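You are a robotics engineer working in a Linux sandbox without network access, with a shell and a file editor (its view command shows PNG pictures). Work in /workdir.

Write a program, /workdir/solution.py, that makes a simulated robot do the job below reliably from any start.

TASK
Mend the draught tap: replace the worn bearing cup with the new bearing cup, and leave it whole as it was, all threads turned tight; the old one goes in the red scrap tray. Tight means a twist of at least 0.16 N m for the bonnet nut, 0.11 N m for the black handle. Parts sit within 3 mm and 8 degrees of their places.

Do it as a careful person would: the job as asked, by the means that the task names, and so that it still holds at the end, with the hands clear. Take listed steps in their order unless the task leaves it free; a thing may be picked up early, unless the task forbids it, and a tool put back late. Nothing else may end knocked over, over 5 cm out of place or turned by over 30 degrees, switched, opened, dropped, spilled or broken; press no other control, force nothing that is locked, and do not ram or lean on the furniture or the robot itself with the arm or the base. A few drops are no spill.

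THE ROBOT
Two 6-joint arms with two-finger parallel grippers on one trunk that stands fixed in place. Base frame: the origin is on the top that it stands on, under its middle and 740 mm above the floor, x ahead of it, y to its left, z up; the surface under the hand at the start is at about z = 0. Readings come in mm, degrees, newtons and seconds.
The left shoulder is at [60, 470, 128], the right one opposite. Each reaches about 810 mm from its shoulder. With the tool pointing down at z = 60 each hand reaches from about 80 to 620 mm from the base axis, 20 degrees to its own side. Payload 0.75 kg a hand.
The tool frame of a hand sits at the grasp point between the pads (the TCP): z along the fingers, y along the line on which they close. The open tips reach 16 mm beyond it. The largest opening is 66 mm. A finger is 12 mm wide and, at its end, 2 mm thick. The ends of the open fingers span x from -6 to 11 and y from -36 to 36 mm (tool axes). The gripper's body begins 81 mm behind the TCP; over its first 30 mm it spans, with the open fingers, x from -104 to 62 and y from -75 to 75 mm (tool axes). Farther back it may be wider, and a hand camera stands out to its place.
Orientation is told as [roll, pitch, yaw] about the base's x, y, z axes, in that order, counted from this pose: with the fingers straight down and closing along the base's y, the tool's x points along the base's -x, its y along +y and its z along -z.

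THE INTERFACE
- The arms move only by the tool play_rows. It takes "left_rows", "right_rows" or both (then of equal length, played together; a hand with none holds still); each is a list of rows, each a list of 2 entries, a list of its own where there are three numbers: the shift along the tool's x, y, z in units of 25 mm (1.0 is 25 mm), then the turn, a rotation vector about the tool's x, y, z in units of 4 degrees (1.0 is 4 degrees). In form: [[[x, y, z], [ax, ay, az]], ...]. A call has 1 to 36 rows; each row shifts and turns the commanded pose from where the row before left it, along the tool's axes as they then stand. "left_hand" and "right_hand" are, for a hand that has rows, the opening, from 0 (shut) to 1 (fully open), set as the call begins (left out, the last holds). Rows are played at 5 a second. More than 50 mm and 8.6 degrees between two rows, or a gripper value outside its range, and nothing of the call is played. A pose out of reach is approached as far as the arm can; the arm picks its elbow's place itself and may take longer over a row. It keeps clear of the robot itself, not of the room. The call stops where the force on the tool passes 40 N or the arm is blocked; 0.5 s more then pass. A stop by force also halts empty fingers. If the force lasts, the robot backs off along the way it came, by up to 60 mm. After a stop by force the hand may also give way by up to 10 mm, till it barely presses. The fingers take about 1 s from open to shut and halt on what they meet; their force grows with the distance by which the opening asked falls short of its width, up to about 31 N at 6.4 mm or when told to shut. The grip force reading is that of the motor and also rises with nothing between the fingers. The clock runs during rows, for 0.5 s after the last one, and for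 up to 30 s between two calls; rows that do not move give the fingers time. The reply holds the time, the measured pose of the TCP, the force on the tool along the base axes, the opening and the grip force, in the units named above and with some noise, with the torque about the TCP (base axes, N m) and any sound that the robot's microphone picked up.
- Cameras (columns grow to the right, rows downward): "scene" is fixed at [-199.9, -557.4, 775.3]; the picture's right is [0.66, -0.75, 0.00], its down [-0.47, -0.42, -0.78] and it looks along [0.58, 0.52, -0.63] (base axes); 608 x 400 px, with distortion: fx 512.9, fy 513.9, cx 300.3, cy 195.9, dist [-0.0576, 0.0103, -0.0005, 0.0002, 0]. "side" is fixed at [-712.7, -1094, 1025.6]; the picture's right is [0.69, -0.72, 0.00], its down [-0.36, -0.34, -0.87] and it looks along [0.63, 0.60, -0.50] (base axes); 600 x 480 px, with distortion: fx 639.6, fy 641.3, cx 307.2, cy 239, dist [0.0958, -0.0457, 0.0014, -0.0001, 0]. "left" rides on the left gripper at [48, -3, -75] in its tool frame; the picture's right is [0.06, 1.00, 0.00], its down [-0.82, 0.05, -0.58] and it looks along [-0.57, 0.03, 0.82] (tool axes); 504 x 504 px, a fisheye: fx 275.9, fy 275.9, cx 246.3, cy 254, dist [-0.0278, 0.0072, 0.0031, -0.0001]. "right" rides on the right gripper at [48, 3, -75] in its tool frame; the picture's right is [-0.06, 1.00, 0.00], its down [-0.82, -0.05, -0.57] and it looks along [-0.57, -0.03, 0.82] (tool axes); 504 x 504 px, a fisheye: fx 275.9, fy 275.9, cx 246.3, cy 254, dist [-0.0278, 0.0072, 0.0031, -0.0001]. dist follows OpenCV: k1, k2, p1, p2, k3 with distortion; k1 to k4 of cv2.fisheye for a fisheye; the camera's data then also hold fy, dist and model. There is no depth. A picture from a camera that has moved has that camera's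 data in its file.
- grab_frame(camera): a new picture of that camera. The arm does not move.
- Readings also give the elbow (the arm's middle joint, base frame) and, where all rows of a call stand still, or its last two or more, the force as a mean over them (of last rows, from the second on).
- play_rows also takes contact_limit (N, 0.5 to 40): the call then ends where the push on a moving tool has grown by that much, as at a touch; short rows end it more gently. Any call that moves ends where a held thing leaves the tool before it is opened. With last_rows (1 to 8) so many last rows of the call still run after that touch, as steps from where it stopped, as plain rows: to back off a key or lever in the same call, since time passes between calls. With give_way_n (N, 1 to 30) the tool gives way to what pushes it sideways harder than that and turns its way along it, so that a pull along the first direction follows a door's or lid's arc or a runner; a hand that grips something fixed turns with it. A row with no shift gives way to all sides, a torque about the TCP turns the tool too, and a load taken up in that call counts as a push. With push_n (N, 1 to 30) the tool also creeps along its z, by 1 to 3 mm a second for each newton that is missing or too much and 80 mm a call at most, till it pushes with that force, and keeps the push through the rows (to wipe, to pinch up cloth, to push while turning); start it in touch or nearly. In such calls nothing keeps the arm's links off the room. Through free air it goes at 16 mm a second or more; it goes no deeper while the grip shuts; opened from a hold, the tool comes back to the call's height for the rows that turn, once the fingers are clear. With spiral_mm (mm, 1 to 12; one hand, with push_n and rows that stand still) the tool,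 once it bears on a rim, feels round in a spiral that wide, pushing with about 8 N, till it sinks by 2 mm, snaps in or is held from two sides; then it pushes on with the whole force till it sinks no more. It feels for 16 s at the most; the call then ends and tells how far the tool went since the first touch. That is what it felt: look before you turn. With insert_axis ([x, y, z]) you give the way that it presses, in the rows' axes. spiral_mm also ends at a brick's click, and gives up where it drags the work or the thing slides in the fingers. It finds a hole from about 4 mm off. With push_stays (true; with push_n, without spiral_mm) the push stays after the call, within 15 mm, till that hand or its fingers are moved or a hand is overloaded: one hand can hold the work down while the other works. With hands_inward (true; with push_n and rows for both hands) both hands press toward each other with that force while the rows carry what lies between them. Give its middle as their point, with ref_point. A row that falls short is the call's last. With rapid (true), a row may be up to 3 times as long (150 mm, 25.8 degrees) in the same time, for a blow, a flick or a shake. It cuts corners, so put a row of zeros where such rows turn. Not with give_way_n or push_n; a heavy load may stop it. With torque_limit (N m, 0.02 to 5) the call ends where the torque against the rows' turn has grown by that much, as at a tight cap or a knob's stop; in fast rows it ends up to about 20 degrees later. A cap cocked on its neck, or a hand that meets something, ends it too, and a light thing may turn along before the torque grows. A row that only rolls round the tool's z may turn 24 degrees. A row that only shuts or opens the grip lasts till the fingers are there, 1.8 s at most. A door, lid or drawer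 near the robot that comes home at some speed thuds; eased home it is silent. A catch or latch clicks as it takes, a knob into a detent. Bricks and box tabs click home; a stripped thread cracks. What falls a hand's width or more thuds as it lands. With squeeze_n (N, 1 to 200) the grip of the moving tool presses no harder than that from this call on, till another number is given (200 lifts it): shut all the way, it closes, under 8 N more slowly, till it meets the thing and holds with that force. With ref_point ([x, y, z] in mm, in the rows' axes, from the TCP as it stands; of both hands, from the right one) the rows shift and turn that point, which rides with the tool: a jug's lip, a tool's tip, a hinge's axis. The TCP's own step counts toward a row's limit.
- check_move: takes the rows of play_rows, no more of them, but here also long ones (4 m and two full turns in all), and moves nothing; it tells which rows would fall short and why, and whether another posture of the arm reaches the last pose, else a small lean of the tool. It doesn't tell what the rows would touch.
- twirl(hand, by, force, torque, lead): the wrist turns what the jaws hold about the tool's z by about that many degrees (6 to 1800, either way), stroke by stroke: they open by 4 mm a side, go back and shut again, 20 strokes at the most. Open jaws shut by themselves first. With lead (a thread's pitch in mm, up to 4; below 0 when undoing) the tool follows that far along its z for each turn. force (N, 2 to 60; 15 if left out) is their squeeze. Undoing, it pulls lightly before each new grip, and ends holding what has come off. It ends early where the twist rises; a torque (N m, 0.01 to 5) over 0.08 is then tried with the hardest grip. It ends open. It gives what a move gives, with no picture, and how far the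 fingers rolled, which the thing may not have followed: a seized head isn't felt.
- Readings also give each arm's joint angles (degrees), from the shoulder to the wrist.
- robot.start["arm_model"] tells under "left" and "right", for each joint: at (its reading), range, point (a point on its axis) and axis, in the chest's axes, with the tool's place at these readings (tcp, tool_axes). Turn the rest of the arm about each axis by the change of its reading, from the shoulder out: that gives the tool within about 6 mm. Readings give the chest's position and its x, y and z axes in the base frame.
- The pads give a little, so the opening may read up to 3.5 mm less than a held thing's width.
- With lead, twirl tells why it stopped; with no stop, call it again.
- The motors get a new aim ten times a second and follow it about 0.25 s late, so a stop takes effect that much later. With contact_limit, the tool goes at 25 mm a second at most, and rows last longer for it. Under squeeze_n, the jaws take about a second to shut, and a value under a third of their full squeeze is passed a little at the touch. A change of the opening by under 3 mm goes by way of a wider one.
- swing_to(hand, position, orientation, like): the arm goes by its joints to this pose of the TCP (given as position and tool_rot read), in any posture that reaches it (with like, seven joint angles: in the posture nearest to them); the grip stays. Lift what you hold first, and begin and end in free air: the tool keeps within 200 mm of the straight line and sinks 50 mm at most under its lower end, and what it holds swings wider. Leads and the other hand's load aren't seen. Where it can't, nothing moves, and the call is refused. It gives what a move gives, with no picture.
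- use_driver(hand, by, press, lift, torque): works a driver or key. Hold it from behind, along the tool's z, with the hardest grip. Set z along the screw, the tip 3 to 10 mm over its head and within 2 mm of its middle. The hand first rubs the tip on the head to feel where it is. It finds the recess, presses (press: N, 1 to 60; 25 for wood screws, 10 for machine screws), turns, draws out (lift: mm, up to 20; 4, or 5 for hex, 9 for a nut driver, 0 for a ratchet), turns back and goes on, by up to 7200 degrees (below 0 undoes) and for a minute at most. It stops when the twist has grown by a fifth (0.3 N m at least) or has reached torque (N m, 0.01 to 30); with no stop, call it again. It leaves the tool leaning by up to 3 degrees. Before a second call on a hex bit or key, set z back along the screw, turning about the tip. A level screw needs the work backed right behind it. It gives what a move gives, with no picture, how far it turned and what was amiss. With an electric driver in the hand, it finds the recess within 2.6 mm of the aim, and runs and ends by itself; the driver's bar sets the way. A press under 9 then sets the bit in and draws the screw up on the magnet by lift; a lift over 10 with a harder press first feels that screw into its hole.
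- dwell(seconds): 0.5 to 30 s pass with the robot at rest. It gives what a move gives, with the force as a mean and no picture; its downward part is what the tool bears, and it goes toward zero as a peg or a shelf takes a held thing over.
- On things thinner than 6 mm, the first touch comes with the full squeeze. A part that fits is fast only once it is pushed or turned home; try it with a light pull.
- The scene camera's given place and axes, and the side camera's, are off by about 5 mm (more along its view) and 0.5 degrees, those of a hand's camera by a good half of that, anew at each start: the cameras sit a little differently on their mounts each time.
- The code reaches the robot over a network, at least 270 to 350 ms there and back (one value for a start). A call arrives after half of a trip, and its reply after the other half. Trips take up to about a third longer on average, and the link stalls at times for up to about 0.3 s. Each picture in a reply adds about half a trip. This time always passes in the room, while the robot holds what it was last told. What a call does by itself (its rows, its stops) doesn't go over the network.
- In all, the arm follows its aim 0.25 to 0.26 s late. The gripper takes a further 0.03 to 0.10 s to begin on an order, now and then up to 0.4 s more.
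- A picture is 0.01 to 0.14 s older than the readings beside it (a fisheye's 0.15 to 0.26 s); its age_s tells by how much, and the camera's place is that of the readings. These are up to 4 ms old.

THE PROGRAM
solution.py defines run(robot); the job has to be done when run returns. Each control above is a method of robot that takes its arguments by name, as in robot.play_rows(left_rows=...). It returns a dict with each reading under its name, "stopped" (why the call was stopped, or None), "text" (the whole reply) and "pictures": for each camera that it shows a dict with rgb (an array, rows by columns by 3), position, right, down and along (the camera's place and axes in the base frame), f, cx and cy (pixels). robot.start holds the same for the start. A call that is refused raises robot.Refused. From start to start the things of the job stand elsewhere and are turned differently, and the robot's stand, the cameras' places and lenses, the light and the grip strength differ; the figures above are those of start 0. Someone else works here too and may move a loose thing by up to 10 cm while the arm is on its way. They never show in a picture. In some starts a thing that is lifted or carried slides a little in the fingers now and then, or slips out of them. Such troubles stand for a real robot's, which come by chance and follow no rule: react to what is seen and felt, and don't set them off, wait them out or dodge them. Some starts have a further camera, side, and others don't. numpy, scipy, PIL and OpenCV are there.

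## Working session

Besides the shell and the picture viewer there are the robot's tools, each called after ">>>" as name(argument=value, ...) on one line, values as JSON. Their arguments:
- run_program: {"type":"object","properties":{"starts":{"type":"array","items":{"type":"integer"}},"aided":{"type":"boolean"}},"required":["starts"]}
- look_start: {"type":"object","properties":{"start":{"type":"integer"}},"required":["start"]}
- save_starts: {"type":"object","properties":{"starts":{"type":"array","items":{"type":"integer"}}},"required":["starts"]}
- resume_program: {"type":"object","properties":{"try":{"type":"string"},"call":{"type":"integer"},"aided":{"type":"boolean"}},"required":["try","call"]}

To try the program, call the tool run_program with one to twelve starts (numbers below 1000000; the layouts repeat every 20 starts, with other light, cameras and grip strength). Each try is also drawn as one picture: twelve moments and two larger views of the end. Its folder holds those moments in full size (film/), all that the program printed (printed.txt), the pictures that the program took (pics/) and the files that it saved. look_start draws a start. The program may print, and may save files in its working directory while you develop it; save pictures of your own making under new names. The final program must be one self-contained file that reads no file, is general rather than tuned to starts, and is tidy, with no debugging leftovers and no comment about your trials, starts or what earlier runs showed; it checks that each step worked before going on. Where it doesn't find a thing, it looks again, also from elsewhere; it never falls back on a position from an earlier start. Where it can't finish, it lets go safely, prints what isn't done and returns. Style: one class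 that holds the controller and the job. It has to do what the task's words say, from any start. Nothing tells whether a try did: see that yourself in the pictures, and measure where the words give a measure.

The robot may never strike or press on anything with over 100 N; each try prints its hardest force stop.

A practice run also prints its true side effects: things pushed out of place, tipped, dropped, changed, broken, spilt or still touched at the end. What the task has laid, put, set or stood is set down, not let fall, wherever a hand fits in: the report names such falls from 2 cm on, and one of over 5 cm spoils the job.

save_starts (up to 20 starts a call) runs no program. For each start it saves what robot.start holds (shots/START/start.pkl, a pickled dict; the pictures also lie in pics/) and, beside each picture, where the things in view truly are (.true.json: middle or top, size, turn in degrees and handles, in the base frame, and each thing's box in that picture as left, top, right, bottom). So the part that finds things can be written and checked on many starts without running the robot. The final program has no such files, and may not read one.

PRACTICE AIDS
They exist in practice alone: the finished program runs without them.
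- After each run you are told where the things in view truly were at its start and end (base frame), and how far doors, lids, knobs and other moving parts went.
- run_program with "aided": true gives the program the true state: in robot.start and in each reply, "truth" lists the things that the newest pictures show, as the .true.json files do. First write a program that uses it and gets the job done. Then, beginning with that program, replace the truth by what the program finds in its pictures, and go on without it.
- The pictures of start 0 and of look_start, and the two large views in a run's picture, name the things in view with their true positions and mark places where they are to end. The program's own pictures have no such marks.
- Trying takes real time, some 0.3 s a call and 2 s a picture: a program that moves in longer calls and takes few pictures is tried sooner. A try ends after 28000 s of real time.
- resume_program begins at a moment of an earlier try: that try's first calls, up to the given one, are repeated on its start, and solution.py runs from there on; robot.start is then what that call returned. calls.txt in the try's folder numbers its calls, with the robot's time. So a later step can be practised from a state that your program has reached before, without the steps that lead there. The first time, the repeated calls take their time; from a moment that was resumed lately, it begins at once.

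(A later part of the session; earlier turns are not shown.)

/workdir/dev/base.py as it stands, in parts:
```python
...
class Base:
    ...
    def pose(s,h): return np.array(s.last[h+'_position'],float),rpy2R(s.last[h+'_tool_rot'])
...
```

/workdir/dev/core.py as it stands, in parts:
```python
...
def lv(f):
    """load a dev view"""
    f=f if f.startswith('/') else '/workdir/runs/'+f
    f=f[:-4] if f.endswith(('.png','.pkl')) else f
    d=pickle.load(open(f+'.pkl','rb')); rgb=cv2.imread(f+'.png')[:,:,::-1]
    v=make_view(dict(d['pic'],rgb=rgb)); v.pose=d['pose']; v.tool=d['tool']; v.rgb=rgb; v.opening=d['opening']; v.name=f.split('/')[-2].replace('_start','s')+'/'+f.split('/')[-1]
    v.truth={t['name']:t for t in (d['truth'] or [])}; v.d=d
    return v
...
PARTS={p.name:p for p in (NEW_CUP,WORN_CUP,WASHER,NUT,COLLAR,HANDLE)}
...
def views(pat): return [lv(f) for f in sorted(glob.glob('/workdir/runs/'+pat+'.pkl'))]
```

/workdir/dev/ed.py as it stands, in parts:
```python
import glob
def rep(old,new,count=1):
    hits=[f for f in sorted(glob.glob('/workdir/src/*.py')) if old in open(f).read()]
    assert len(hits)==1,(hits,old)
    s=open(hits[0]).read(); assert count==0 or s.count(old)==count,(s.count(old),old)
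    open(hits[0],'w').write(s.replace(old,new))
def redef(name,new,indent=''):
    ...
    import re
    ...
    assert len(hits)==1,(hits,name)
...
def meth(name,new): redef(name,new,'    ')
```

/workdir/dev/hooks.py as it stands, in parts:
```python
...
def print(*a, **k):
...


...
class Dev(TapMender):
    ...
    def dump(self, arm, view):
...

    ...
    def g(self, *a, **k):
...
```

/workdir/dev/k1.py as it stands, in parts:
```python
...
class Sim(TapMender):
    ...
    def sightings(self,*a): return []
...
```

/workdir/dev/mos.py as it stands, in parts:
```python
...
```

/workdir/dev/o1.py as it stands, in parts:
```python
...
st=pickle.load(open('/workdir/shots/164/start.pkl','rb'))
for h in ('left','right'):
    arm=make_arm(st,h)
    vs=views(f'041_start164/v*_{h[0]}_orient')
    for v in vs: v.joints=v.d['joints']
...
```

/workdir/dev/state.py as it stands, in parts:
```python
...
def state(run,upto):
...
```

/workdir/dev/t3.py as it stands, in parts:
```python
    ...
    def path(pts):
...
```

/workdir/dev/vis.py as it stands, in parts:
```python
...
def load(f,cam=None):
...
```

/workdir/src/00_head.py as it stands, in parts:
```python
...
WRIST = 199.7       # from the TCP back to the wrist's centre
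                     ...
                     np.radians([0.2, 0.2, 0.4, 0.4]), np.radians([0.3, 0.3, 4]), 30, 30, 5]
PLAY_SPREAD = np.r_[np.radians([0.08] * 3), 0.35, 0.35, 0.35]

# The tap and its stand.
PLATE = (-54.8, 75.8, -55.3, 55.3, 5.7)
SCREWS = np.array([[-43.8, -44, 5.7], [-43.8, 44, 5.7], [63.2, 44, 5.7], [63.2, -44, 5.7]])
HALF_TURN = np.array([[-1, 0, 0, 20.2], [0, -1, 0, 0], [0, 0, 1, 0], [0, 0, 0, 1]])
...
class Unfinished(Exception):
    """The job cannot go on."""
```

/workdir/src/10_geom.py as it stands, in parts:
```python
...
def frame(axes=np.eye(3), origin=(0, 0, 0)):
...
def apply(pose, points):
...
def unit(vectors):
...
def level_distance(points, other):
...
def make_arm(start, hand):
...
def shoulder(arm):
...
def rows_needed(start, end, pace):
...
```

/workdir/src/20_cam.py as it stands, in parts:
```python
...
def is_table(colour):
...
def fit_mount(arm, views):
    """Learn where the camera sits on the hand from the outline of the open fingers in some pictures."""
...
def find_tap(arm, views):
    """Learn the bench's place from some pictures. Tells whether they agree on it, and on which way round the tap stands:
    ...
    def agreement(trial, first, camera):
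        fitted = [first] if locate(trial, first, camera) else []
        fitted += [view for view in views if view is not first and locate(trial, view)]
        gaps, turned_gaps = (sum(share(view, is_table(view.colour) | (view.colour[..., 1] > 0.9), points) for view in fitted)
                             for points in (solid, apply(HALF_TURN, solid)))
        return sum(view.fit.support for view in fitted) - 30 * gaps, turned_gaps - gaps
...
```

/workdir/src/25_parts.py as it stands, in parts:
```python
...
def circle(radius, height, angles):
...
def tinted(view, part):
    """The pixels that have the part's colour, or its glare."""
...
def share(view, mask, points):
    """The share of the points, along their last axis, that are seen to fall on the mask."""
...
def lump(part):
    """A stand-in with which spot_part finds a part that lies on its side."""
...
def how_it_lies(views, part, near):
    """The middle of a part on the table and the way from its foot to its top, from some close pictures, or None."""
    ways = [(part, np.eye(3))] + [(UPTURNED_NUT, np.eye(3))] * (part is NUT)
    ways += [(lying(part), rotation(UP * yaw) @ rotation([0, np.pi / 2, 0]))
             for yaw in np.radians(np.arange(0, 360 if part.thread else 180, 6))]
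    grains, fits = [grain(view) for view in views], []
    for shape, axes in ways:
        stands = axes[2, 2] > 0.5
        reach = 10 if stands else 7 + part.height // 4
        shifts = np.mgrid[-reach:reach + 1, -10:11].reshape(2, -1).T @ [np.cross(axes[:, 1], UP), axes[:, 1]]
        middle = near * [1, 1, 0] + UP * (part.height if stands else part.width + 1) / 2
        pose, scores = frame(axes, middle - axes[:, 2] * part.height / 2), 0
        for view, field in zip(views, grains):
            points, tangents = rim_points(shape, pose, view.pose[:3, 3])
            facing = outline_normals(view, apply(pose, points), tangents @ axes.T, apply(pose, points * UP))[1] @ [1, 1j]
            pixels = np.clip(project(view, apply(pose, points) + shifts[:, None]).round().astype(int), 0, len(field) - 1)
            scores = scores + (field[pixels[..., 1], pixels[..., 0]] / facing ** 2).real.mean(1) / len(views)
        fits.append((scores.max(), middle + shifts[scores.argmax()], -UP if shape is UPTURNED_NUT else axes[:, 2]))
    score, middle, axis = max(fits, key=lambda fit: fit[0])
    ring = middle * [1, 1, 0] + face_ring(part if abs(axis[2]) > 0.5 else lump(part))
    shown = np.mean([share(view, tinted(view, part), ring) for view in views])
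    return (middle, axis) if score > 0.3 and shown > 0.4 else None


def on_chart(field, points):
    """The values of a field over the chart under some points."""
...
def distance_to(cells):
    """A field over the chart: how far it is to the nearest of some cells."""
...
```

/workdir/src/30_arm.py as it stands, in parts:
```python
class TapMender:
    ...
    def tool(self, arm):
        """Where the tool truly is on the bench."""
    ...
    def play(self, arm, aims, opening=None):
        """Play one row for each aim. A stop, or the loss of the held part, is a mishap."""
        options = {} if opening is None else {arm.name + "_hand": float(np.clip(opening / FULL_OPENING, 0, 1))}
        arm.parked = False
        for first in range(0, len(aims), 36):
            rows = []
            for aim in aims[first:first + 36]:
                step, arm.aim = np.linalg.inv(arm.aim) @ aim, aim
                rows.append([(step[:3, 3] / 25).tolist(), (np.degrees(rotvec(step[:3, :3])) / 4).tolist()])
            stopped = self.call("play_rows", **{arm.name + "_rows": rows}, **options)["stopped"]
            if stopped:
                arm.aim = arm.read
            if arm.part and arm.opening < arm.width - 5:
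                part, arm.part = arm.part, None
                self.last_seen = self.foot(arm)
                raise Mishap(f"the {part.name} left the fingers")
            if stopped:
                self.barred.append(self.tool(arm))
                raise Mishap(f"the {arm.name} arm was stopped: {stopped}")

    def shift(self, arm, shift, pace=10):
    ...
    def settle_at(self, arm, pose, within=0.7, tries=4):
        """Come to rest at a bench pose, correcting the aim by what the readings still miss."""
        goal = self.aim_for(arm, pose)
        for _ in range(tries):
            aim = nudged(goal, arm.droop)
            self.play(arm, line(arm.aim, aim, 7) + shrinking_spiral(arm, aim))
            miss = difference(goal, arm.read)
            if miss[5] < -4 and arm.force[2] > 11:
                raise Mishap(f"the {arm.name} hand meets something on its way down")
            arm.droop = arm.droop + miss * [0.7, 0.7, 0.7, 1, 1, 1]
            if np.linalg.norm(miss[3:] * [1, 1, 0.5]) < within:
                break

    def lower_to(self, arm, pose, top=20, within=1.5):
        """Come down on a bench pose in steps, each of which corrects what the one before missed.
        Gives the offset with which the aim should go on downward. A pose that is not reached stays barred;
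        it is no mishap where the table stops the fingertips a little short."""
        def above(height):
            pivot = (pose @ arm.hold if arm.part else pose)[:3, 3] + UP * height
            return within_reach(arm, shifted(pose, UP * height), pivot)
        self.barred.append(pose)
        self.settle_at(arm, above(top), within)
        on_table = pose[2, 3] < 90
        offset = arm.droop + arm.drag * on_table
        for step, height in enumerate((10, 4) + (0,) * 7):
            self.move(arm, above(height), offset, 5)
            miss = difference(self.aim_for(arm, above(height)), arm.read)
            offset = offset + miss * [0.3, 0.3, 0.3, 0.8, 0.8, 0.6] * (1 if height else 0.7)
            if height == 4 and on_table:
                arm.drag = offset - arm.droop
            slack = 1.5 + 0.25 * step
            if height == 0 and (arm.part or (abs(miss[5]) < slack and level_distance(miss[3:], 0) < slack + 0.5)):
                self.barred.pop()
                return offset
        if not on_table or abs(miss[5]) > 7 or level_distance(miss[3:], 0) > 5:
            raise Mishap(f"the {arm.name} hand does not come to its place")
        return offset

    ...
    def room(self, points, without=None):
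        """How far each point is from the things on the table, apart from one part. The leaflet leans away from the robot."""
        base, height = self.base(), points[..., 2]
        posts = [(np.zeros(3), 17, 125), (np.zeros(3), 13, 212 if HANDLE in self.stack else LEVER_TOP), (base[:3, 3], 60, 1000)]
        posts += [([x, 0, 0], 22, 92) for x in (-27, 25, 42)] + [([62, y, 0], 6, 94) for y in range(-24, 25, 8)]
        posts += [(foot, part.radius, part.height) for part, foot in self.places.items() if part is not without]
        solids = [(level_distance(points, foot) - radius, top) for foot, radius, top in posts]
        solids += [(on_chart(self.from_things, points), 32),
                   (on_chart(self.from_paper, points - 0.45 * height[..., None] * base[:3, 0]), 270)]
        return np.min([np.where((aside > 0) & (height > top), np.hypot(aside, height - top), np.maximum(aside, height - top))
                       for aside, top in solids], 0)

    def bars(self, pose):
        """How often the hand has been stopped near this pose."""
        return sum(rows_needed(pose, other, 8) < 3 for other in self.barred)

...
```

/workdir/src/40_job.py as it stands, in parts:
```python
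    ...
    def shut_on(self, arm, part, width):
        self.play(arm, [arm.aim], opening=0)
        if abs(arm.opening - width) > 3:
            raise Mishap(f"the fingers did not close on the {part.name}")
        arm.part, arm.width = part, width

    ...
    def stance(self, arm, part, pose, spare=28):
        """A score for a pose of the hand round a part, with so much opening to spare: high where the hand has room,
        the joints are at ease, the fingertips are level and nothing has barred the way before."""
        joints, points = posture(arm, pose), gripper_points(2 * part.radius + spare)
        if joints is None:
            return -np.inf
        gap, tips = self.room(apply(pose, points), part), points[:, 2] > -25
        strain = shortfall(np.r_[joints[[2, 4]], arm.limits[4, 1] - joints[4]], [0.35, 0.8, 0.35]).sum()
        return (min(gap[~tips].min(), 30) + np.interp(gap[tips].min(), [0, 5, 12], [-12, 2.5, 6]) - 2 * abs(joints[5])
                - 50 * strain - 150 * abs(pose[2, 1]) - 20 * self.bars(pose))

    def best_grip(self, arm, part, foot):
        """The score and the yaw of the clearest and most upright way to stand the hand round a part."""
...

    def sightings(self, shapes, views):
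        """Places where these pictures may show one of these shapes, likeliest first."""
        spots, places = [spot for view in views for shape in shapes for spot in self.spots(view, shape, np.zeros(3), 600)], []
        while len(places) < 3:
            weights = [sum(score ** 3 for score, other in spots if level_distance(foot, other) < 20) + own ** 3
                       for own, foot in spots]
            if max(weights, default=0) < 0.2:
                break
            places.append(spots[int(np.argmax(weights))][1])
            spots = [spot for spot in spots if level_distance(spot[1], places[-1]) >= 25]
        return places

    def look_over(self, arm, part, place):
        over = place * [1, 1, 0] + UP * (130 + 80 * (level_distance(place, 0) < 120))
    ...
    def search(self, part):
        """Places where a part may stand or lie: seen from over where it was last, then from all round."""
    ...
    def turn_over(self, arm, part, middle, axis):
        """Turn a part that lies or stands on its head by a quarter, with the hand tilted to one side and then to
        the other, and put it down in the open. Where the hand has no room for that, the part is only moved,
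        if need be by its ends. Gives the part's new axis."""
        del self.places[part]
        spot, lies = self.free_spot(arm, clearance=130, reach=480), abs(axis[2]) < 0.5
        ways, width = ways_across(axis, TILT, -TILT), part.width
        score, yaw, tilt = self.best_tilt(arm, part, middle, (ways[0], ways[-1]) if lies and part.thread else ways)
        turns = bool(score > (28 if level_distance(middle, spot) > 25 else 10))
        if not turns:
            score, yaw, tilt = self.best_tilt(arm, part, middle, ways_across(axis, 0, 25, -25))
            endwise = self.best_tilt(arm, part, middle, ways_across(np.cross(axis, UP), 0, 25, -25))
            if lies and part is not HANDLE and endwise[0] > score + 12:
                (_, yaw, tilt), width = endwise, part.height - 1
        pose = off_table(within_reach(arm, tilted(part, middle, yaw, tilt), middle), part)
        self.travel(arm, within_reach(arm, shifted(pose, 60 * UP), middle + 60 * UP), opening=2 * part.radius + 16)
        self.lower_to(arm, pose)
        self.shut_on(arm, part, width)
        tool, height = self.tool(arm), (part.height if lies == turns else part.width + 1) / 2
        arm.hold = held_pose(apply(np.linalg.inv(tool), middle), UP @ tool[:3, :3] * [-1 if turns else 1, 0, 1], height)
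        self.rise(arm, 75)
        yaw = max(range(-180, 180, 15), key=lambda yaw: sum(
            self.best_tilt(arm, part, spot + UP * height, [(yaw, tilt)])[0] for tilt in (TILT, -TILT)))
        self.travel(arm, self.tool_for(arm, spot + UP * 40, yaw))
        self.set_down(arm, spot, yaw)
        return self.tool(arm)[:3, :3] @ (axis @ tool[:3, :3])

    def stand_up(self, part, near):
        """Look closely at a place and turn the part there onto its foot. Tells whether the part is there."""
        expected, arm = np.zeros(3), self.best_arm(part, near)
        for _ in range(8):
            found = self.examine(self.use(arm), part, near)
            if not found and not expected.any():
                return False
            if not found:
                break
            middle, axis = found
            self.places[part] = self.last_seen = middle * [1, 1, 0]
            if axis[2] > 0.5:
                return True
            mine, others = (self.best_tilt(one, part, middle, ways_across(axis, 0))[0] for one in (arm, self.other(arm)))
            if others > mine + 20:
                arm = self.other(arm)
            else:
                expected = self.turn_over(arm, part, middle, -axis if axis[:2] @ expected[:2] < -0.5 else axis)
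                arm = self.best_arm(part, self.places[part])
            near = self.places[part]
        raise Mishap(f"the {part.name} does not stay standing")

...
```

View /workdir/dev/a.png

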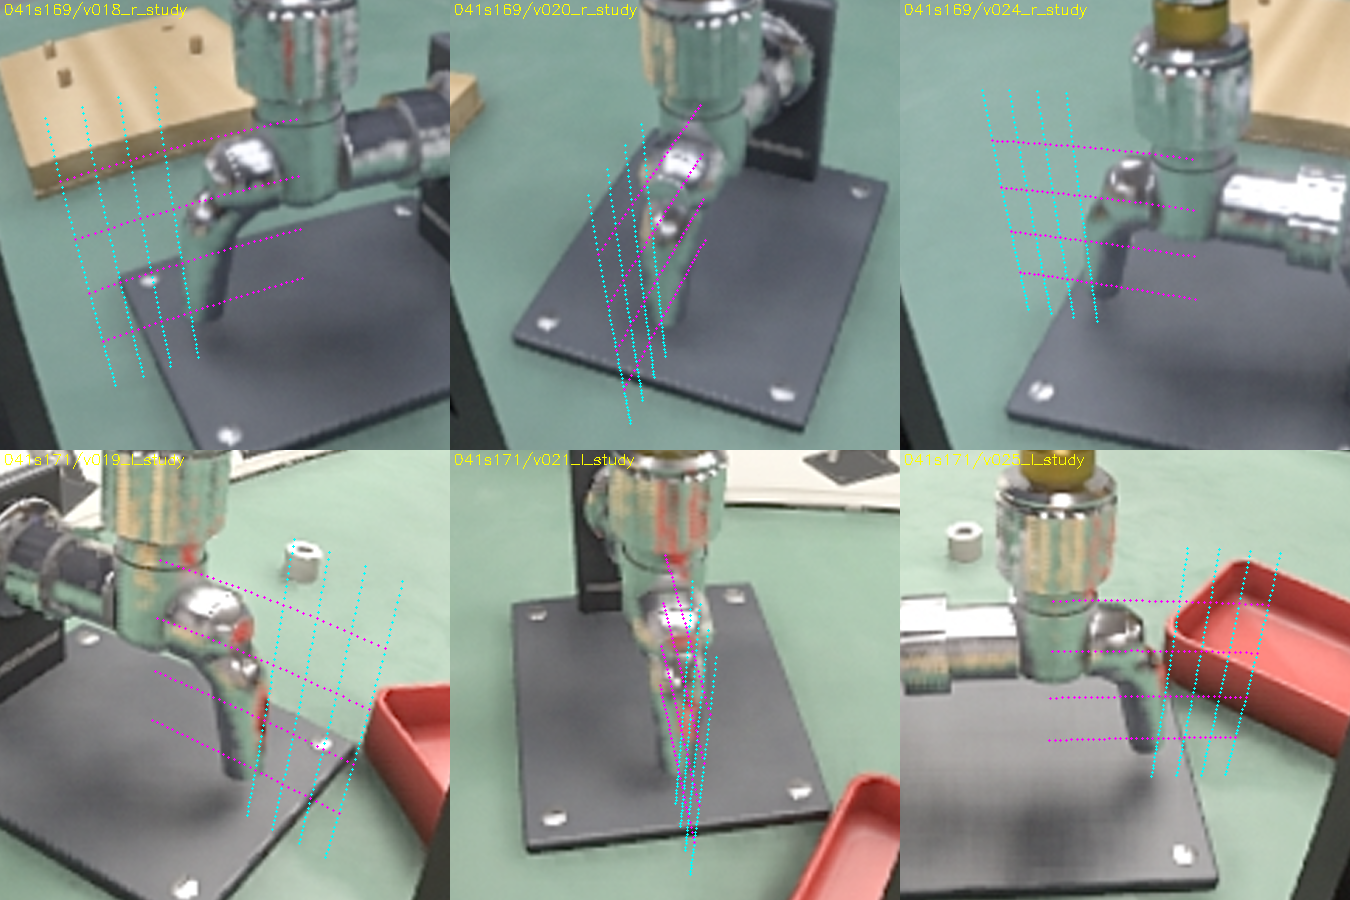

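```bash
cd /workdir/dev; cp -r ../src src_041; grep -n -A9 "^def gripper_points" ../src/10_geom.py; PYTHONPATH=. python3 - <<'E'
from ed import *
rep('''        """Play one row for each aim. A stop, or the loss of the held part, is a mishap."""''','''        """Play one row for each aim. A stop, an arm that stays behind, or the loss of the held part is a mishap."""''')
rep('''            if stopped:
                arm.aim = arm.read
''','''            if not stopped and rows_needed(arm.read, arm.aim, 32) > 1.25:
                stopped = "it does not follow its aim"
            if stopped:
                arm.aim = arm.read
''')
rep('''            arm.droop = arm.droop + miss * [0.7, 0.7, 0.7, 1, 1, 1]
''','''            arm.droop = np.clip(arm.droop + miss * [0.7, 0.7, 0.7, 1, 1, 1], *DROOP)
''')
rep('''            if height == 4 and on_table:
                arm.drag = offset - arm.droop
''','''            if arm.force[2] > 18:
                break
            if height == 4 and on_table:
                arm.drag = np.clip(offset - arm.droop, *-DROOP[::-1])
''')
rep('''PLAY_SPREAD = np.r_[np.radians([0.08] * 3), 0.35, 0.35, 0.35]
''','''PLAY_SPREAD = np.r_[np.radians([0.08] * 3), 0.35, 0.35, 0.35]

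# The least and the most by which a free hand comes to rest off its aim, as a turn and a shift.
DROOP = np.array([[-0.05, -0.05, -0.05, -9, -9, -7], [0.05, 0.05, 0.05, 9, 9, 20]])
''')
rep('''        posts += [(foot, part.radius, part.height) for part, foot''','''        posts += [(shoulder(arm), 80, 1000) for arm in self.arms if arm.oriented]
        posts += [(foot, part.radius, part.height) for part, foot''')
E
cat k1.py
```

```text
256:def gripper_points(opening):
257-    """Points on the gripper's rail, its rear bracket, its camera and its fingers, in the tool's frame."""
258-    points = [[x, y, -81] for x in (-27, 0, 27) for y in np.linspace(-75, 75, 9)]
259-    points += [[x, y, -88] for x in np.linspace(-104, -44, 4) for y in (-25, 0, 25)]
260-    points += [[x, y, -63] for x in (45, 66) for y in (-14, 14)]
261-    for up, side, outer in itertools.product(np.linspace(0, 1, 9), (-1, 1), (0, 1)):
262-        y = side * (opening / 2 + outer * (3 + 39 * up ** 1.5))
263-        points += [[x, y, TIP - 97 * up] for x in np.linspace(-6 - 14 * up, 11 + 20 * up, 2 + 2 * outer)]
264-    return np.array(points, float)
265-
"""kinematic sweep of the recovery: k1.py seed n runs..."""
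import sys,copy,traceback; sys.path.insert(0,'/workdir/dev')
from state import *
np.set_printoptions(precision=0)
HANDPTS={}
def body(op):
    k=int(op//6*6+3)
    if k not in HANDPTS:
        pts=[[x,y,z] for x in (-25,0,25) for y in np.linspace(-75,75,16) for z in (-81,-105)]
        pts+=[[x,y,z] for x in np.linspace(-104,-40,7) for y in np.linspace(-22,22,5) for z in (-95,-130)]
        pts+=[[x,y,-67] for x in (42,52,62) for y in (-10,0,10)]
        pts+=[[35*np.cos(a),35*np.sin(a),z] for a in np.arange(0,6.2,.52) for z in (-130,-160,-190,-220)]
        for s in np.linspace(0,1,12):
            for u in (0,.5,1):
                for side in (-1,1):
                    for o in (0,1): pts.append([(9+22*s)*u+(-1-19*s)*(1-u),side*(k/2+o*(3+39*s**1.5)),TIP-97*s])
        HANDPTS[k]=np.array(pts)
    return HANDPTS[k]
def box(P,lo,hi):
    d=np.maximum(np.array(lo)-P,P-np.array(hi)); return np.where((d>0).any(1),np.linalg.norm(np.maximum(d,0),axis=1),d.max(1)).min()
def local(m,name,P):
    t=m.truth[name]; return (P-np.r_[np.array(t['centre'][:2])-m.origin,0])@rotation(UP*np.radians(t['yaw'])),np.array(t['size'])
def gaps(m,P,part=None):
    leaf,back,lever=true_room(m,P); g=dict(leaf=leaf if P[:,2].min()<270 else 99,back=back,lever=lever)
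    low=P[P[:,2]<265]
    g['leaf']=true_room(m,low)[0] if len(low) else 99
    g['body']=np.maximum(np.hypot(np.maximum(np.abs(P[:,0]-5)-45,0),P[:,1])-16,P[:,2]-95).min()
    g['trunk']=np.maximum(level_distance(P,m.base()[:3,3])-45,P[:,2]-90).min()
    for n in ('red scrap tray','peg board'):
        if n in m.truth:
            L,s=local(m,n,P); g[n[-5:]]=box(L,[-s[0]/2,-s[1]/2,-50],[s[0]/2,s[1]/2,s[2] if 'tray' in n else 20])
    g["table"]=P[:,2].min()+3.5
    for p,f in m.fixed.items(): g[p.name]=np.maximum(level_distance(P,f)-p.radius,P[:,2]-p.height).min()
    return g
class Sim(TapMender):
    def play(self,arm,aims,opening=None):
        arm.parked=False
        if opening is not None:
            if opening==0:
                arm.opening=self.p.height-1 if abs(self.tool(arm)[:3,1]@self.P[:3,2])>.7 else self.p.width; self.notes+=["end"]*int(arm.opening!=self.p.width); self.held=np.linalg.inv(self.tool(arm))@self.P; self.holder=arm
            else:
                arm.opening=min(opening,66)
                if self.held is not None and self.holder is arm:
                    P=self.tool(arm)@self.held; self.held=None; a=P[:3,2]
                    lim=np.degrees(np.arctan2((10 if self.p is HANDLE else self.p.radius),self.p.height/2))
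                    ang=np.degrees(np.arccos(min(1,abs(a[2])))); self.notes.append('rel%.0f'%ang)
                    self.put(P[:3,3],UP*np.sign(a[2]) if ang<lim else unit(a*[1,1,0]))
        who=[f.name for f in traceback.extract_stack() if f.filename=='job']
        for aim in aims:
            j=inverse(arm,aim,arm.joints)
            if j is None: self.bad.setdefault('noIK '+'/'.join(who[-3:]),0); continue
            over=np.maximum(arm.limits[:,0]-j,j-arm.limits[:,1])
            if over.max()>0: k='limit%d '%over.argmax()+'/'.join(who[-3:]); self.bad[k]=max(self.bad.get(k,0),round(np.degrees(over.max())))
            arm.joints=j; arm.aim=arm.read=aim
            P=apply(self.tool(arm),body(arm.opening))
            pts=apply(base_pose(arm,arm.errors),forward(arm,j)[1]); P=np.vstack([P,np.linspace(pts[2],pts[4],12)-28*UP])
            for k,g in gaps(self,P).items():
                if g<0: k=k+' '+'/'.join(who[-2:]); self.bad[k]=min(self.bad.get(k,0),round(g))
    def put(self,at,axis):
        stands=abs(axis[2])>.5; x=unit(np.cross(axis,[.3,.2,.9] if not stands else [1,0,0]))
        self.P=frame(np.transpose([x,np.cross(axis,x),axis]),at*[1,1,0]+UP*(self.p.height if stands else self.p.width+1)/2)
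    def settle_at(self,arm,pose,within=0,tries=0): self.move(arm,pose)
    def feel_down(self,arm,height): self.shift(arm,-UP*(self.foot(arm)[2]-height))
    def look(self,arm): return SimpleNamespace(tool=self.tool(arm))
    def check_hold(self,arm): arm.hold=arm.hold
    def sightings(self,*a): return []
    def find_part(self,view,part,near): return self.P[:3,3]*[1,1,0] if abs(self.P[2,2])>.5 else None
def how_it_lies(views,part,near):
    a=M.P[:3,2]
    return M.P[:3,3].copy(),(a if part.thread else UP if abs(a[2])>.5 else a*np.sign(a[1]))
TapMender.examine.__globals__["how_it_lies"]=how_it_lies
rng=np.random.default_rng(int(sys.argv[1])); N=int(sys.argv[2]); tot=nb=0
only=os.environ.get('ONLY')
for run in sys.argv[3:]:
    m0=state(run,165); m0.stack={NEW_CUP}; m0.overviews=[]; m0.__class__=Sim
    k=0
    while k<N:
        part=[HANDLE,NUT,COLLAR,WASHER,NEW_CUP][rng.integers(5)]
        src=m0.places.get(part,np.zeros(3))*rng.uniform(0.3,1)
        at=src+np.r_[rng.normal(0,1,2)*rng.choice([50,130]),0]
        m0.fixed={p:f for p,f in m0.places.items() if p is not part}
        b=apply(np.linalg.inv(m0.base()),at)
        if not(40<b[0]<640 and abs(b[1])<380) or (-55-part.radius<at[0]<76+part.radius and abs(at[1])<55+part.radius): continue
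        u=rng.random(); ang=rng.uniform(0,6.3)
        axis=UP if part is WASHER or u<.3 else -UP if part is NUT and u<.55 else np.r_[np.cos(ang),np.sin(ang),0]
        g=gaps(m0,at+np.outer([-.4,0,.4],axis*[1,1,0]*part.height)+5*UP); g.pop('table')
        if min(g.values())<part.radius+2: continue
        k+=1
        if only and f'{run}#{k}' not in only.split(): continue
        M=m=copy.copy(m0); m.arms=[altered(a,studied=True) for a in m0.arms]; m.work=m.arms[m0.arms.index(m0.work)] if False else [a for a in m.arms if a.name==m0.work.name][0]
        m.places=dict(m.fixed); m.barred=[]; m.p=part; m.held=None; m.put(at,axis); m.bad={}; m.notes=[]
        for a in m.arms:
            a.joints=posture(a,m.at_tap(a,0,25,175) if a is m.work else m.before_chest(a,280,440,300,0)); a.aim=a.read=forward(a,a.joints)[0]; a.parked=a is not m.work; a.opening=66; a.force=np.zeros(3)
        try:
            m.look_over(m.best_arm(part,src),part,src)
            assert m.stand_up(part,at)
            taker=m.pick_up(part); m.put_aside(taker,m.work)
            m.pick_up(part,m.work); m.travel(m.work,m.at_tap(m.work,70,0,LEVER_TOP+22))
        except (Mishap,Unfinished) as e: m.bad[str(e)+' '+'/'.join(f.name for f in traceback.extract_tb(e.__traceback__)[1:])]=0
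        tot+=1
        if m.bad: nb+=1; print(f'{run}#{k}',part.name,at[:2],'base',b[:2],'stand' if axis[2]>.5 else 'head' if axis[2]<-.5 else 'lie%.0f'%np.degrees(ang),*m.notes,m.bad,flush=True)
print('bad',nb,'of',tot)
```

```bash
cd /workdir/dev; cat > o5.py <<'E'
from state import *
import re
for run in sorted(os.path.basename(d) for d in glob.glob('/workdir/runs/0[34][0-9]_start*'))[int(sys.argv[1])::2]:
    f=f'/workdir/runs/{run}/log.txt'
    if not os.path.exists(f): continue
    L=[l for l in open(f) if l.startswith('    lies')]
    if not L: continue
    m=state(run,30)
    un=m.table_votes==0
    big=ndimage.binary_dilation(ndimage.binary_opening(un,iterations=5),iterations=5,mask=un)
    D=distance_to(big)-distance_to(~big)
    out=[]
    for l in L:
        near=np.array(re.search(r'near \[(.*?)\]',l)[1].split(),float)
        t=re.search(r'true \(array\(\[(.*?)\]',l); r=re.search(r'-> \(array\(\[(.*?)\]',l)
        if not t: continue
        t=np.array(t[1].split(','),float); r=r and np.array(r[1].split(','),float)
        ok=level_distance(near,t)<40
        d=float(on_chart(D,near))
        if (ok and (d<25 or r is None)) or not ok: out.append(f"{l.split()[2][:3]}:{'T' if ok else 'F'}{'-' if r is None else '+'}{d:.0f}"+('' if ok or r is None else f'/{float(on_chart(D,r)):.0f}{r[:2].round()}'))
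    if out: print(run,*out,flush=True)
E
(OMP_NUM_THREADS=1 timeout 500 python3 o5.py 0 > o3a.txt 2>&1 &); OMP_NUM_THREADS=1 timeout 500 python3 o5.py 1 > o3b.txt 2>&1; sleep 15; cat o3a.txt o3b.txt | sort | cut -c1-420
```

```text
039_start140 nut:F+67/71[284. -63.] nut:F+158/157[-258.  117.]
039_start141 han:T-152 han:T-121
041_start161 was:F-11 was:F+-5/-9[  51. -247.] was:F--14 was:F+-28/-32[  13. -262.] was:F+-24/-25[  19. -255.] was:F--40 was:F+-34/-37[  23. -273.] was:F+-42/-35[  25. -276.] was:F+-36/-31[  29. -284.]
041_start162 col:F+16/15[ 70. 159.] col:F+16/15[ 70. 159.] col:F+16/16[ 70. 160.] col:F-46 col:F+16/15[ 70. 160.] col:F-45 col:F+16/15[ 70. 160.] col:F+15/15[ 69. 160.]
041_start165 bea:F-87
041_start166 nut:F-40 nut:F-42 nut:F-42 nut:F-64 nut:F-87 nut:F+-3/-8[45. 47.] nut:F+-5/-8[49. 47.] nut:F+-5/-8[49. 47.] nut:F--6 nut:F+-5/-8[48. 47.] nut:F+-9/-9[49. 46.] nut:F+-7/-8[50. 47.]
041_start167 nut:F-80 nut:F-46 was:F+208/203[ -57. -194.] was:F+177/177[-33. -93.] was:F+91/100[  42. -113.] was:F+94/99[  41. -142.] was:F-219 was:F-215 was:F+145/145[  -5. -130.] was:F+130/136[   4. -122.]
041_start168 was:F+28/21[  50. -246.] was:F+21/15[  42. -247.] was:F+8/9[  -6. -241.] was:F+8/9[ -12. -241.] was:F-6 was:F+50/40[ -73. -249.] was:F+29/24[ -59. -275.]
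041_start169 col:T+23 col:T+23 col:T+23 col:T+23 col:T+23
041_start170 han:F-7 han:F-30 han:F-22 han:F-9 han:F--5 han:F-46 han:F-42 han:F-14 han:F-12 han:F-45 han:F-55 han:F-78 han:F-39 han:F-70
```

```bash
cd /workdir/dev; cat > o6.py <<'E'
from core import *
import re,sys
def cases(k=0,n=1):
  for run in sorted(os.path.basename(d) for d in glob.glob('/workdir/runs/0[34][0-9]_start*'))[k::n]:
    f=f'/workdir/runs/{run}/log.txt'
    if not os.path.exists(f): continue
    fs={int(g.split('/v')[-1].split('_')[0]):g for g in glob.glob(f'/workdir/runs/{run}/v*_examine.pkl')}
    for l in open(f):
        m=re.search(r'examine \[(\d+)',l)
        if m: N=int(m[1])
        m=re.match(r'    sightings [a-z ]+ (\d+)',l)
        if m: cnt=int(m[1])
        if l.startswith('    lies'):
            t=re.search(r'true \(array\(\[(.*?)\]',l); r=re.search(r'-> \(array\(\[(.*?)\]\), array\(\[(.*?)\]',l)
            if not t or not r: continue
            part=PARTS[re.search(r'lies (.*?) near',l)[1]]
            yield run,part,[fs[q] for q in sorted(fs) if q>N][:cnt],np.array(r[1].split(','),float),np.array(r[2].split(','),float),np.array(t[1].split(','),float)
if __name__=='__main__':
  T={};F={}
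  for run,part,fs,mid,ax,t in cases():
    vs=[lv(f) for f in fs]; ax=unit(ax)
    ring=circle(part.radius+7,0,np.arange(0,6.2,0.3))
    if abs(ax[2])<.5: ring=ring+np.sign(ring@ax)[:,None]*ax*max(0,part.height/2-part.radius+3)
    s=np.mean([share(v,tinted(v,part),mid+ring) for v in vs])
    (T if level_distance(mid,t)<20 else F).setdefault(part.name,[]).append(round(float(s),2))
  for k in T: print('T',k,len(T[k]),sorted(T[k])[-8:])
  for k in F: print('F',k,sorted(F[k]))
E
python3 o6.py
```

```text
T brass collar 30 [0.0, 0.0, 0.0, 0.0, 0.0, 0.0, 0.0, 0.0]
T bonnet nut 22 [0.07, 0.09, 0.09, 0.1, 0.12, 0.17, 0.19, 0.24]
T friction washer 28 [0.0, 0.0, 0.0, 0.0, 0.0, 0.0, 0.0, 0.0]
T worn bearing cup 1 [0.0]
T new bearing cup 18 [0.0, 0.0, 0.0, 0.0, 0.0, 0.02, 0.02, 0.03]
T black handle 18 [0.2, 0.23, 0.23, 0.24, 0.24, 0.24, 0.25, 0.29]
F bonnet nut [0.03, 0.23, 0.59, 0.6, 0.6, 0.61, 0.63, 0.64]
F friction washer [0.34, 0.34, 0.37, 0.37, 0.38, 0.4, 0.4, 0.41, 0.42, 0.43, 0.43, 0.43, 0.45, 0.48, 0.48, 0.51, 0.51, 0.55]
F brass collar [0.12, 0.12, 0.14, 0.14, 0.14, 0.16]
```

```bash
cd /workdir/dev; sed -i 's/    s=np.mean(\[share(v,tinted(v,part),mid+ring) for v in vs\])/    s=np.mean([share(v,tinted(v,part),mid+circle(lump(part).radius+4,0,np.arange(0,6.2,0.3))) for v in vs])/' o6.py; python3 o6.py
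```

```text
T brass collar 30 [0.0, 0.0, 0.0, 0.0, 0.0, 0.0, 0.0, 0.01]
T bonnet nut 22 [0.02, 0.03, 0.03, 0.05, 0.07, 0.07, 0.14, 0.21]
T friction washer 28 [0.0, 0.0, 0.0, 0.0, 0.0, 0.0, 0.0, 0.0]
T worn bearing cup 1 [0.0]
T new bearing cup 18 [0.0, 0.0, 0.0, 0.0, 0.0, 0.02, 0.03, 0.03]
T black handle 18 [0.0, 0.0, 0.0, 0.01, 0.02, 0.02, 0.05, 0.07]
F bonnet nut [0.0, 0.14, 0.53, 0.55, 0.56, 0.56, 0.56, 0.63]
F friction washer [0.38, 0.38, 0.4, 0.4, 0.4, 0.41, 0.41, 0.42, 0.43, 0.43, 0.44, 0.48, 0.5, 0.51, 0.52, 0.54, 0.55, 0.59]
F brass collar [0.11, 0.11, 0.12, 0.13, 0.13, 0.14]
```

```bash
cd /workdir/dev; sed -e "s/041_start164/{sys.argv[1]}/; s/for h in ('left','right')/for h in ('left',)/" o1.py > o7.py; for r in 030_start76 031_start96; do python3 o7.py $r | awk '/^left/{n=0} {n++} n<=7' | cut -c1-120; done; python3 mos.py a.png 5 0.55 1 ../runs/030_start76/v*_l_orient.png ../runs/031_start96/v*_l_orient.png
```

```text
left 3 mounted True [1, 3, 1]
    030s76/v003_l_orient [40, 47, 47] [0.23 0.44]
    030s76/v003_l_orient [38, 44, 41] [0.44 0.25]
    030s76/v005_l_orient [47, 41, 47] [0.22 0.48]
    030s76/v005_l_orient [44, 38, 41] [0.46 0.25]
    030s76/v005_l_orient [44, 38, 41] [0.47 0.25]
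    030s76/v005_l_orient [47, 41, 47] [0.22 0.49]
left 4 mounted True [1, 3, 1, 1]
    030s76/v003_l_orient [40, 47, 47, 30] [0.23 0.44]
    030s76/v003_l_orient [38, 44, 41, 28] [0.44 0.25]
    030s76/v005_l_orient [47, 41, 47, 30] [0.22 0.48]
    030s76/v005_l_orient [44, 38, 41, 28] [0.46 0.25]
    030s76/v005_l_orient [44, 38, 41, 28] [0.47 0.25]
    030s76/v005_l_orient [47, 41, 47, 30] [0.22 0.49]
left 5 mounted True [1, 3, 1, 1, 2]
    030s76/v003_l_orient [40, 47, 47, 30, 50] [0.47 0.73]
    030s76/v003_l_orient [38, 44, 41, 28, 49] [0.73 0.49]
    030s76/v005_l_orient [47, 41, 47, 30, 50] [0.45 0.77]
    030s76/v005_l_orient [44, 38, 41, 28, 49] [0.75 0.49]
    030s76/v005_l_orient [44, 38, 41, 28, 48] [0.76 0.49]
    030s76/v005_l_orient [47, 41, 47, 30, 50] [0.45 0.78]
left 3 mounted True [3, 5, 3]
    031s96/v003_l_orient [43, 47, 44] [0.24 0.53]
    031s96/v003_l_orient [40, 45, 42] [0.49 0.27]
    031s96/v003_l_orient [43, 47, 44] [0.24 0.53]
    031s96/v003_l_orient [40, 45, 42] [0.5  0.27]
    031s96/v003_l_orient [40, 45, 42] [0.49 0.27]
    031s96/v003_l_orient [43, 47, 44] [0.24 0.53]
left 4 mounted True [3, 5, 3, 1]
    031s96/v003_l_orient [43, 47, 44, 34] [0.24 0.53]
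    031s96/v003_l_orient [40, 45, 42, 32] [0.49 0.27]
    031s96/v003_l_orient [43, 47, 44, 34] [0.24 0.53]
    031s96/v003_l_orient [40, 45, 42, 32] [0.5  0.27]
    031s96/v003_l_orient [40, 45, 42, 32] [0.49 0.27]
    031s96/v003_l_orient [43, 47, 44, 34] [0.24 0.53]
left 5 mounted True [3, 5, 3, 1, 2]
    031s96/v003_l_orient [43, 47, 44, 34, 52] [0.44 0.83]
    031s96/v003_l_orient [40, 45, 42, 32, 50] [0.79 0.45]
    031s96/v003_l_orient [43, 47, 44, 34, 52] [0.44 0.83]
    031s96/v003_l_orient [40, 45, 42, 32, 50] [0.79 0.45]
    031s96/v003_l_orient [40, 45, 42, 32, 50] [0.79 0.45]
    031s96/v003_l_orient [43, 47, 44, 34, 52] [0.44 0.83]
```

View /workdir/dev/a.png

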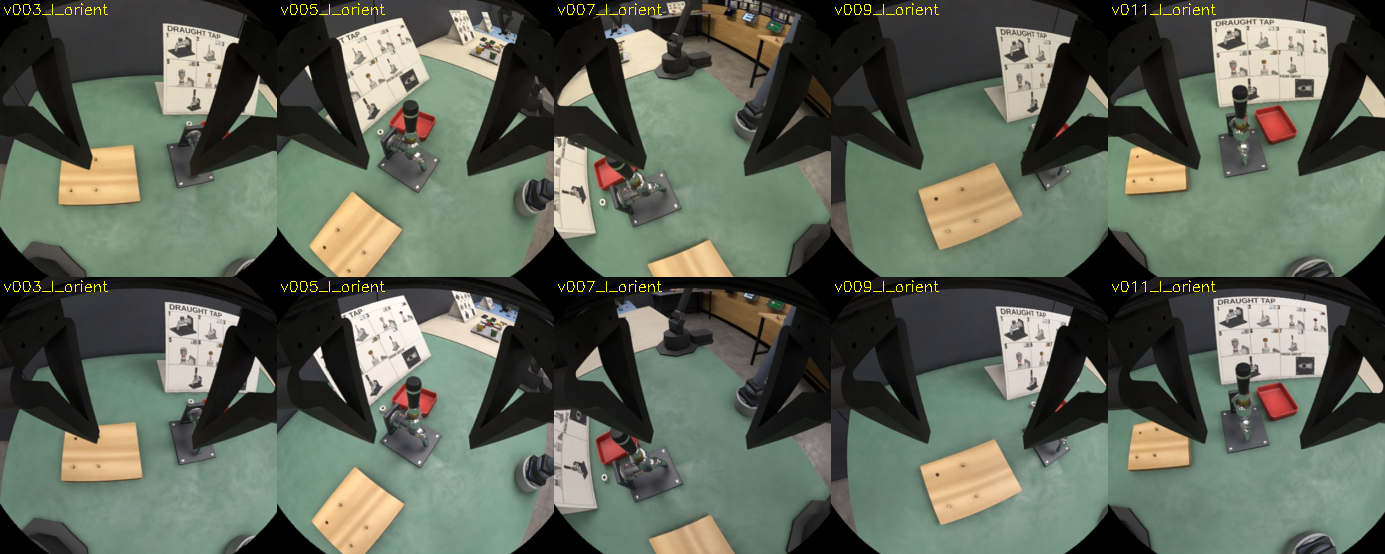

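```bash
cd /workdir/dev; cat > o8.py <<'E'
from core import *
import sys,time
st=pickle.load(open('/workdir/shots/164/start.pkl','rb'))
runs=sorted({f.split('/')[-2] for f in glob.glob('/workdir/runs/0[34]*/v*_orient.pkl')})[int(sys.argv[1])::2]
H=np.array([[6 * np.cos(a), 6 * np.sin(a), z] for a in range(6) for z in range(165, 211, 9)],float)
B=np.array([[62, y, z] for y in range(-20, 21, 8) for z in range(55, 86, 6)], float)
out=[]
for run in runs:
    for h in ('left','right'):
        arm=make_arm(st,h)
        vs=views(f'{run}/v*_{h[0]}_orient')
        for v in vs: v.joints=v.d['joints']
        fit_mount(arm,vs[:3]); find_tap(arm,vs)
        vs=[v for v in vs[:3] if v.fit]
        row=[]
        for mk in (lambda c:is_table(c)|(c[...,1]>0.9),lambda c:is_table(c)|(c[...,1]>0.9)|(c[...,0]>1.3),lambda c:is_table(c)|(c[...,0]>1.3),lambda c:is_table(c)|(c[...,0]>1.0),lambda c:c.max(2)>0.6):
            ms=[mk(v.colour) for v in vs]
            row.append([sum(share(v,m,apply(HALF_TURN,p))-share(v,m,p) for v,m in zip(vs,ms))/2 for p in (H,B)])
        out.append((run,h,np.array(row),sum(v.fit.support for v in vs)))
pickle.dump(out,open(f'o8_{sys.argv[1]}.pkl','wb'))
E
(OMP_NUM_THREADS=1 timeout 550 python3 o8.py 0 &); OMP_NUM_THREADS=1 timeout 550 python3 o8.py 1; sleep 20; python3 - <<'E'
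import pickle,numpy as np
np.set_printoptions(precision=2,suppress=True)
o=sum((pickle.load(open(f'/workdir/dev/o8_{k}.pkl','rb')) for k in (0,1)),[])
A=np.array([x[2] for x in o])
for n,a in (('H',A[...,0]),('B',A[...,1]),('sum',A.sum(2))): print(n); print(np.percentile(a,[0,2,10,50],axis=0))
print(sorted(x[3] for x in o)[:10])
E
```

```text
H
[[0.16 0.21 0.2  0.21 0.27]
 [0.2  0.29 0.28 0.28 0.3 ]
 [0.33 0.43 0.43 0.43 0.38]
 [0.48 0.49 0.49 0.48 0.45]]
B
[[0.05 0.05 0.04 0.09 0.11]
 [0.07 0.07 0.07 0.18 0.18]
 [0.13 0.13 0.15 0.3  0.23]
 [0.59 0.59 0.5  0.61 0.54]]
sum
[[0.26 0.46 0.46 0.58 0.65]
 [0.47 0.54 0.53 0.68 0.67]
 [0.64 0.66 0.64 0.79 0.71]
 [1.05 1.05 1.02 1.11 1.13]]
[92, 92, 94, 95, 97, 97, 99, 101, 104, 105]
```

```bash
cd /workdir/dev; PYTHONPATH=. python3 - <<'E'
from ed import *
rep("is_table(view.colour) | (view.colour[..., 1] > 0.9), points)","is_table(view.colour) | (view.colour[..., 0] > 1), points)")
rep('''    shown = np.mean([share(view, tinted(view, part), ring) for view in views])
    return (middle, axis) if score > 0.3 and shown > 0.4 else None
''','''    around = middle + circle(lump(part).radius + 4, 0, np.arange(0, 6.2, 0.3))
    shown, beyond = (np.mean([share(view, tinted(view, part), points) for view in views]) for points in (ring, around))
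    return (middle, axis) if score > 0.3 and shown > 0.4 and beyond < 0.3 else None
''')
rep('''    """Points on the gripper's rail, its rear bracket, its camera and its fingers, in the tool's frame."""''',
    '''    """Points on the gripper's rail, its rear bracket, its camera, the wrist and the fingers, in the tool's frame."""''')
rep('''    points += [[x, y, -63] for x in (45, 66) for y in (-14, 14)]
''','''    points += [[x, y, -63] for x in (45, 66) for y in (-14, 14)]
    points += [[x, y, -WRIST] for x in (-35, 35) for y in (-35, 35)]
''')
rep('''        if abs(arm.opening - width) > 3:
''','''        if abs(arm.opening - width) > 3:
            self.barred.append(self.tool(arm))
''')
rep('''        """How often the hand has been stopped near this pose."""''','''        """How often the hand has been stopped, or has missed its grip, near this pose."""''')
rep('''        return (min(gap[~tips].min(), 30) + np.interp(gap[tips].min(), [0, 5, 12], [-12, 2.5, 6]) - 2 * abs(joints[5])
                - 50 * strain - 150 * abs(pose[2, 1]) - 20 * self.bars(pose))
''','''        return (np.interp(gap[~tips].min(), [-10, 5, 30], [-100, 5, 30]) + np.interp(gap[tips].min(), [0, 5, 12], [-12, 2.5, 6])
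                - 2 * abs(joints[5]) - 50 * strain - 150 * abs(pose[2, 1]) - 20 * self.bars(pose))
''')
meth('sightings','''    def sightings(self, shapes, views):
        """Places where these pictures may show one of these shapes, likeliest first; one tried in vain counts for less."""
        spots = [(score ** 3 / 2 ** sum(np.linalg.norm(pose[:3, 3] - foot) < 50 for pose in self.barred), foot)
                 for view in views for shape in shapes for score, foot in self.spots(view, shape, np.zeros(3), 600)]
        places = []
        while len(places) < 3:
            weights = [own + sum(weight for weight, other in spots if level_distance(foot, other) < 20) for own, foot in spots]
            if max(weights, default=0) < 0.2:
                break
            places.append(spots[int(np.argmax(weights))][1])
            spots = [spot for spot in spots if level_distance(spot[1], places[-1]) >= 25]
        return places
''')
rep('''        """Turn a part that lies or stands on its head by a quarter, with the hand tilted to one side and then to
        the other, and put it down in the open. Where the hand has no room for that, the part is only moved,
        if need be by its ends. Gives the part's new axis."""''','''        """Turn a part that lies or stands on its head by a quarter, with the hand tilted to one side and then to
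        the other, and put it down in the open. Where the hand has no room for that, or the part stands, it is
        only moved, if need be by its ends. Gives the part's new axis."""''')
rep('''        turns = bool(score > (28 if''','''        turns = bool(axis[2] < 0.5 and score > (28 if''')
rep('''                (_, yaw, tilt), width = endwise, part.height - 1
''','''                (score, yaw, tilt), width = endwise, part.height - 1
        if score < -90:
            raise Unfinished(f"the {part.name} lies where no hand fits in")
''')
rep('''        """Look closely at a place and turn the part there onto its foot. Tells whether the part is there."""''',
'''        """Look closely at a place and get the part there onto its foot, with room round it. Tells whether it is there."""''')
rep('''            if axis[2] > 0.5:
                return True
''','''            if axis[2] > 0.5 and (expected.any() or max(self.best_grip(one, part, self.last_seen)[0] for one in self.arms) > 0):
                return True
''')
E
sed -i 's/^def how_it_lies(views,part,near):/_st=Sim.lower_to\ndef _lt(self,arm,pose,*a,**k):\n    if arm.part is None: self.notes.append("s%.0f"%self.stance(arm,self.p,pose,arm.opening-2*self.p.radius))\n    return _st(self,arm,pose,*a,**k)\nSim.lower_to=_lt\ndef how_it_lies(views,part,near):/' k1.py
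(OMP_NUM_THREADS=1 timeout 500 python3 k1.py 1 12 033_start100 033_start101 033_start103 033_start105 034_start109 > o3a.txt 2>&1 &); OMP_NUM_THREADS=1 timeout 500 python3 k1.py 2 12 034_start111 034_start112 034_start116 034_start117 034_start115 > o3b.txt 2>&1; sleep 20; cat o3a.txt o3b.txt | cut -c1-300
```

```text
033_start100#3 brass collar [-278.  -56.] base [68. 11.] lie100 {'trunk examine/travel': -8, 'the brass collar lies where no hand fits in stand_up/turn_over': 0}
033_start103#4 new bearing cup [ -48. -217.] base [ 298. -249.] stand s35 rel0 s36 {' tray lower_to/move': -6}
033_start103#8 brass collar [143. -92.] base [ 490. -126.] lie349 {'the brass collar lies where no hand fits in stand_up/turn_over': 0}
033_start105#6 friction washer [  66. -253.] base [ 326. -288.] stand s34 rel0 s21 {' tray lower_to/move': -1}
033_start105#11 black handle [-20. -81.] base [ 244. -114.] lie207 s-10 rel90 s32 rel10 s36 rel0 s36 {' tray lower_to/move': -5}
bad 5 of 60
034_start111#4 brass collar [-92. 193.] base [248. 208.] lie214 s5 rel90 s35 rel10 s34 rel0 s33 {'board lower_to/move': -1}
034_start112#12 bonnet nut [-170.  142.] base [ 71. 117.] stand s23 rel0 s30 {'body hover/travel': -14, 'lever hover/travel': -3}
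034_start115#2 friction washer [ 57. -73.] base [ 415. -106.] stand s7 rel0 s35 {'leaf examine/travel': -1, 'leaf lower_to/move': -13, 'leaf grip/shut_on': -13, 'leaf rise/move': -13}
034_start115#5 bonnet nut [-133.   50.] base [227.  19.] head s18 rel0 s35 rel80 s35 rel10 s36 rel0 s36 {'black handle turn_over/travel': -4}
034_start115#9 new bearing cup [-75. -31.] base [284. -63.] stand s2 rel0 s36 rel0 s36 {' tray turn_over/shut_on': -3}
bad 5 of 60
```

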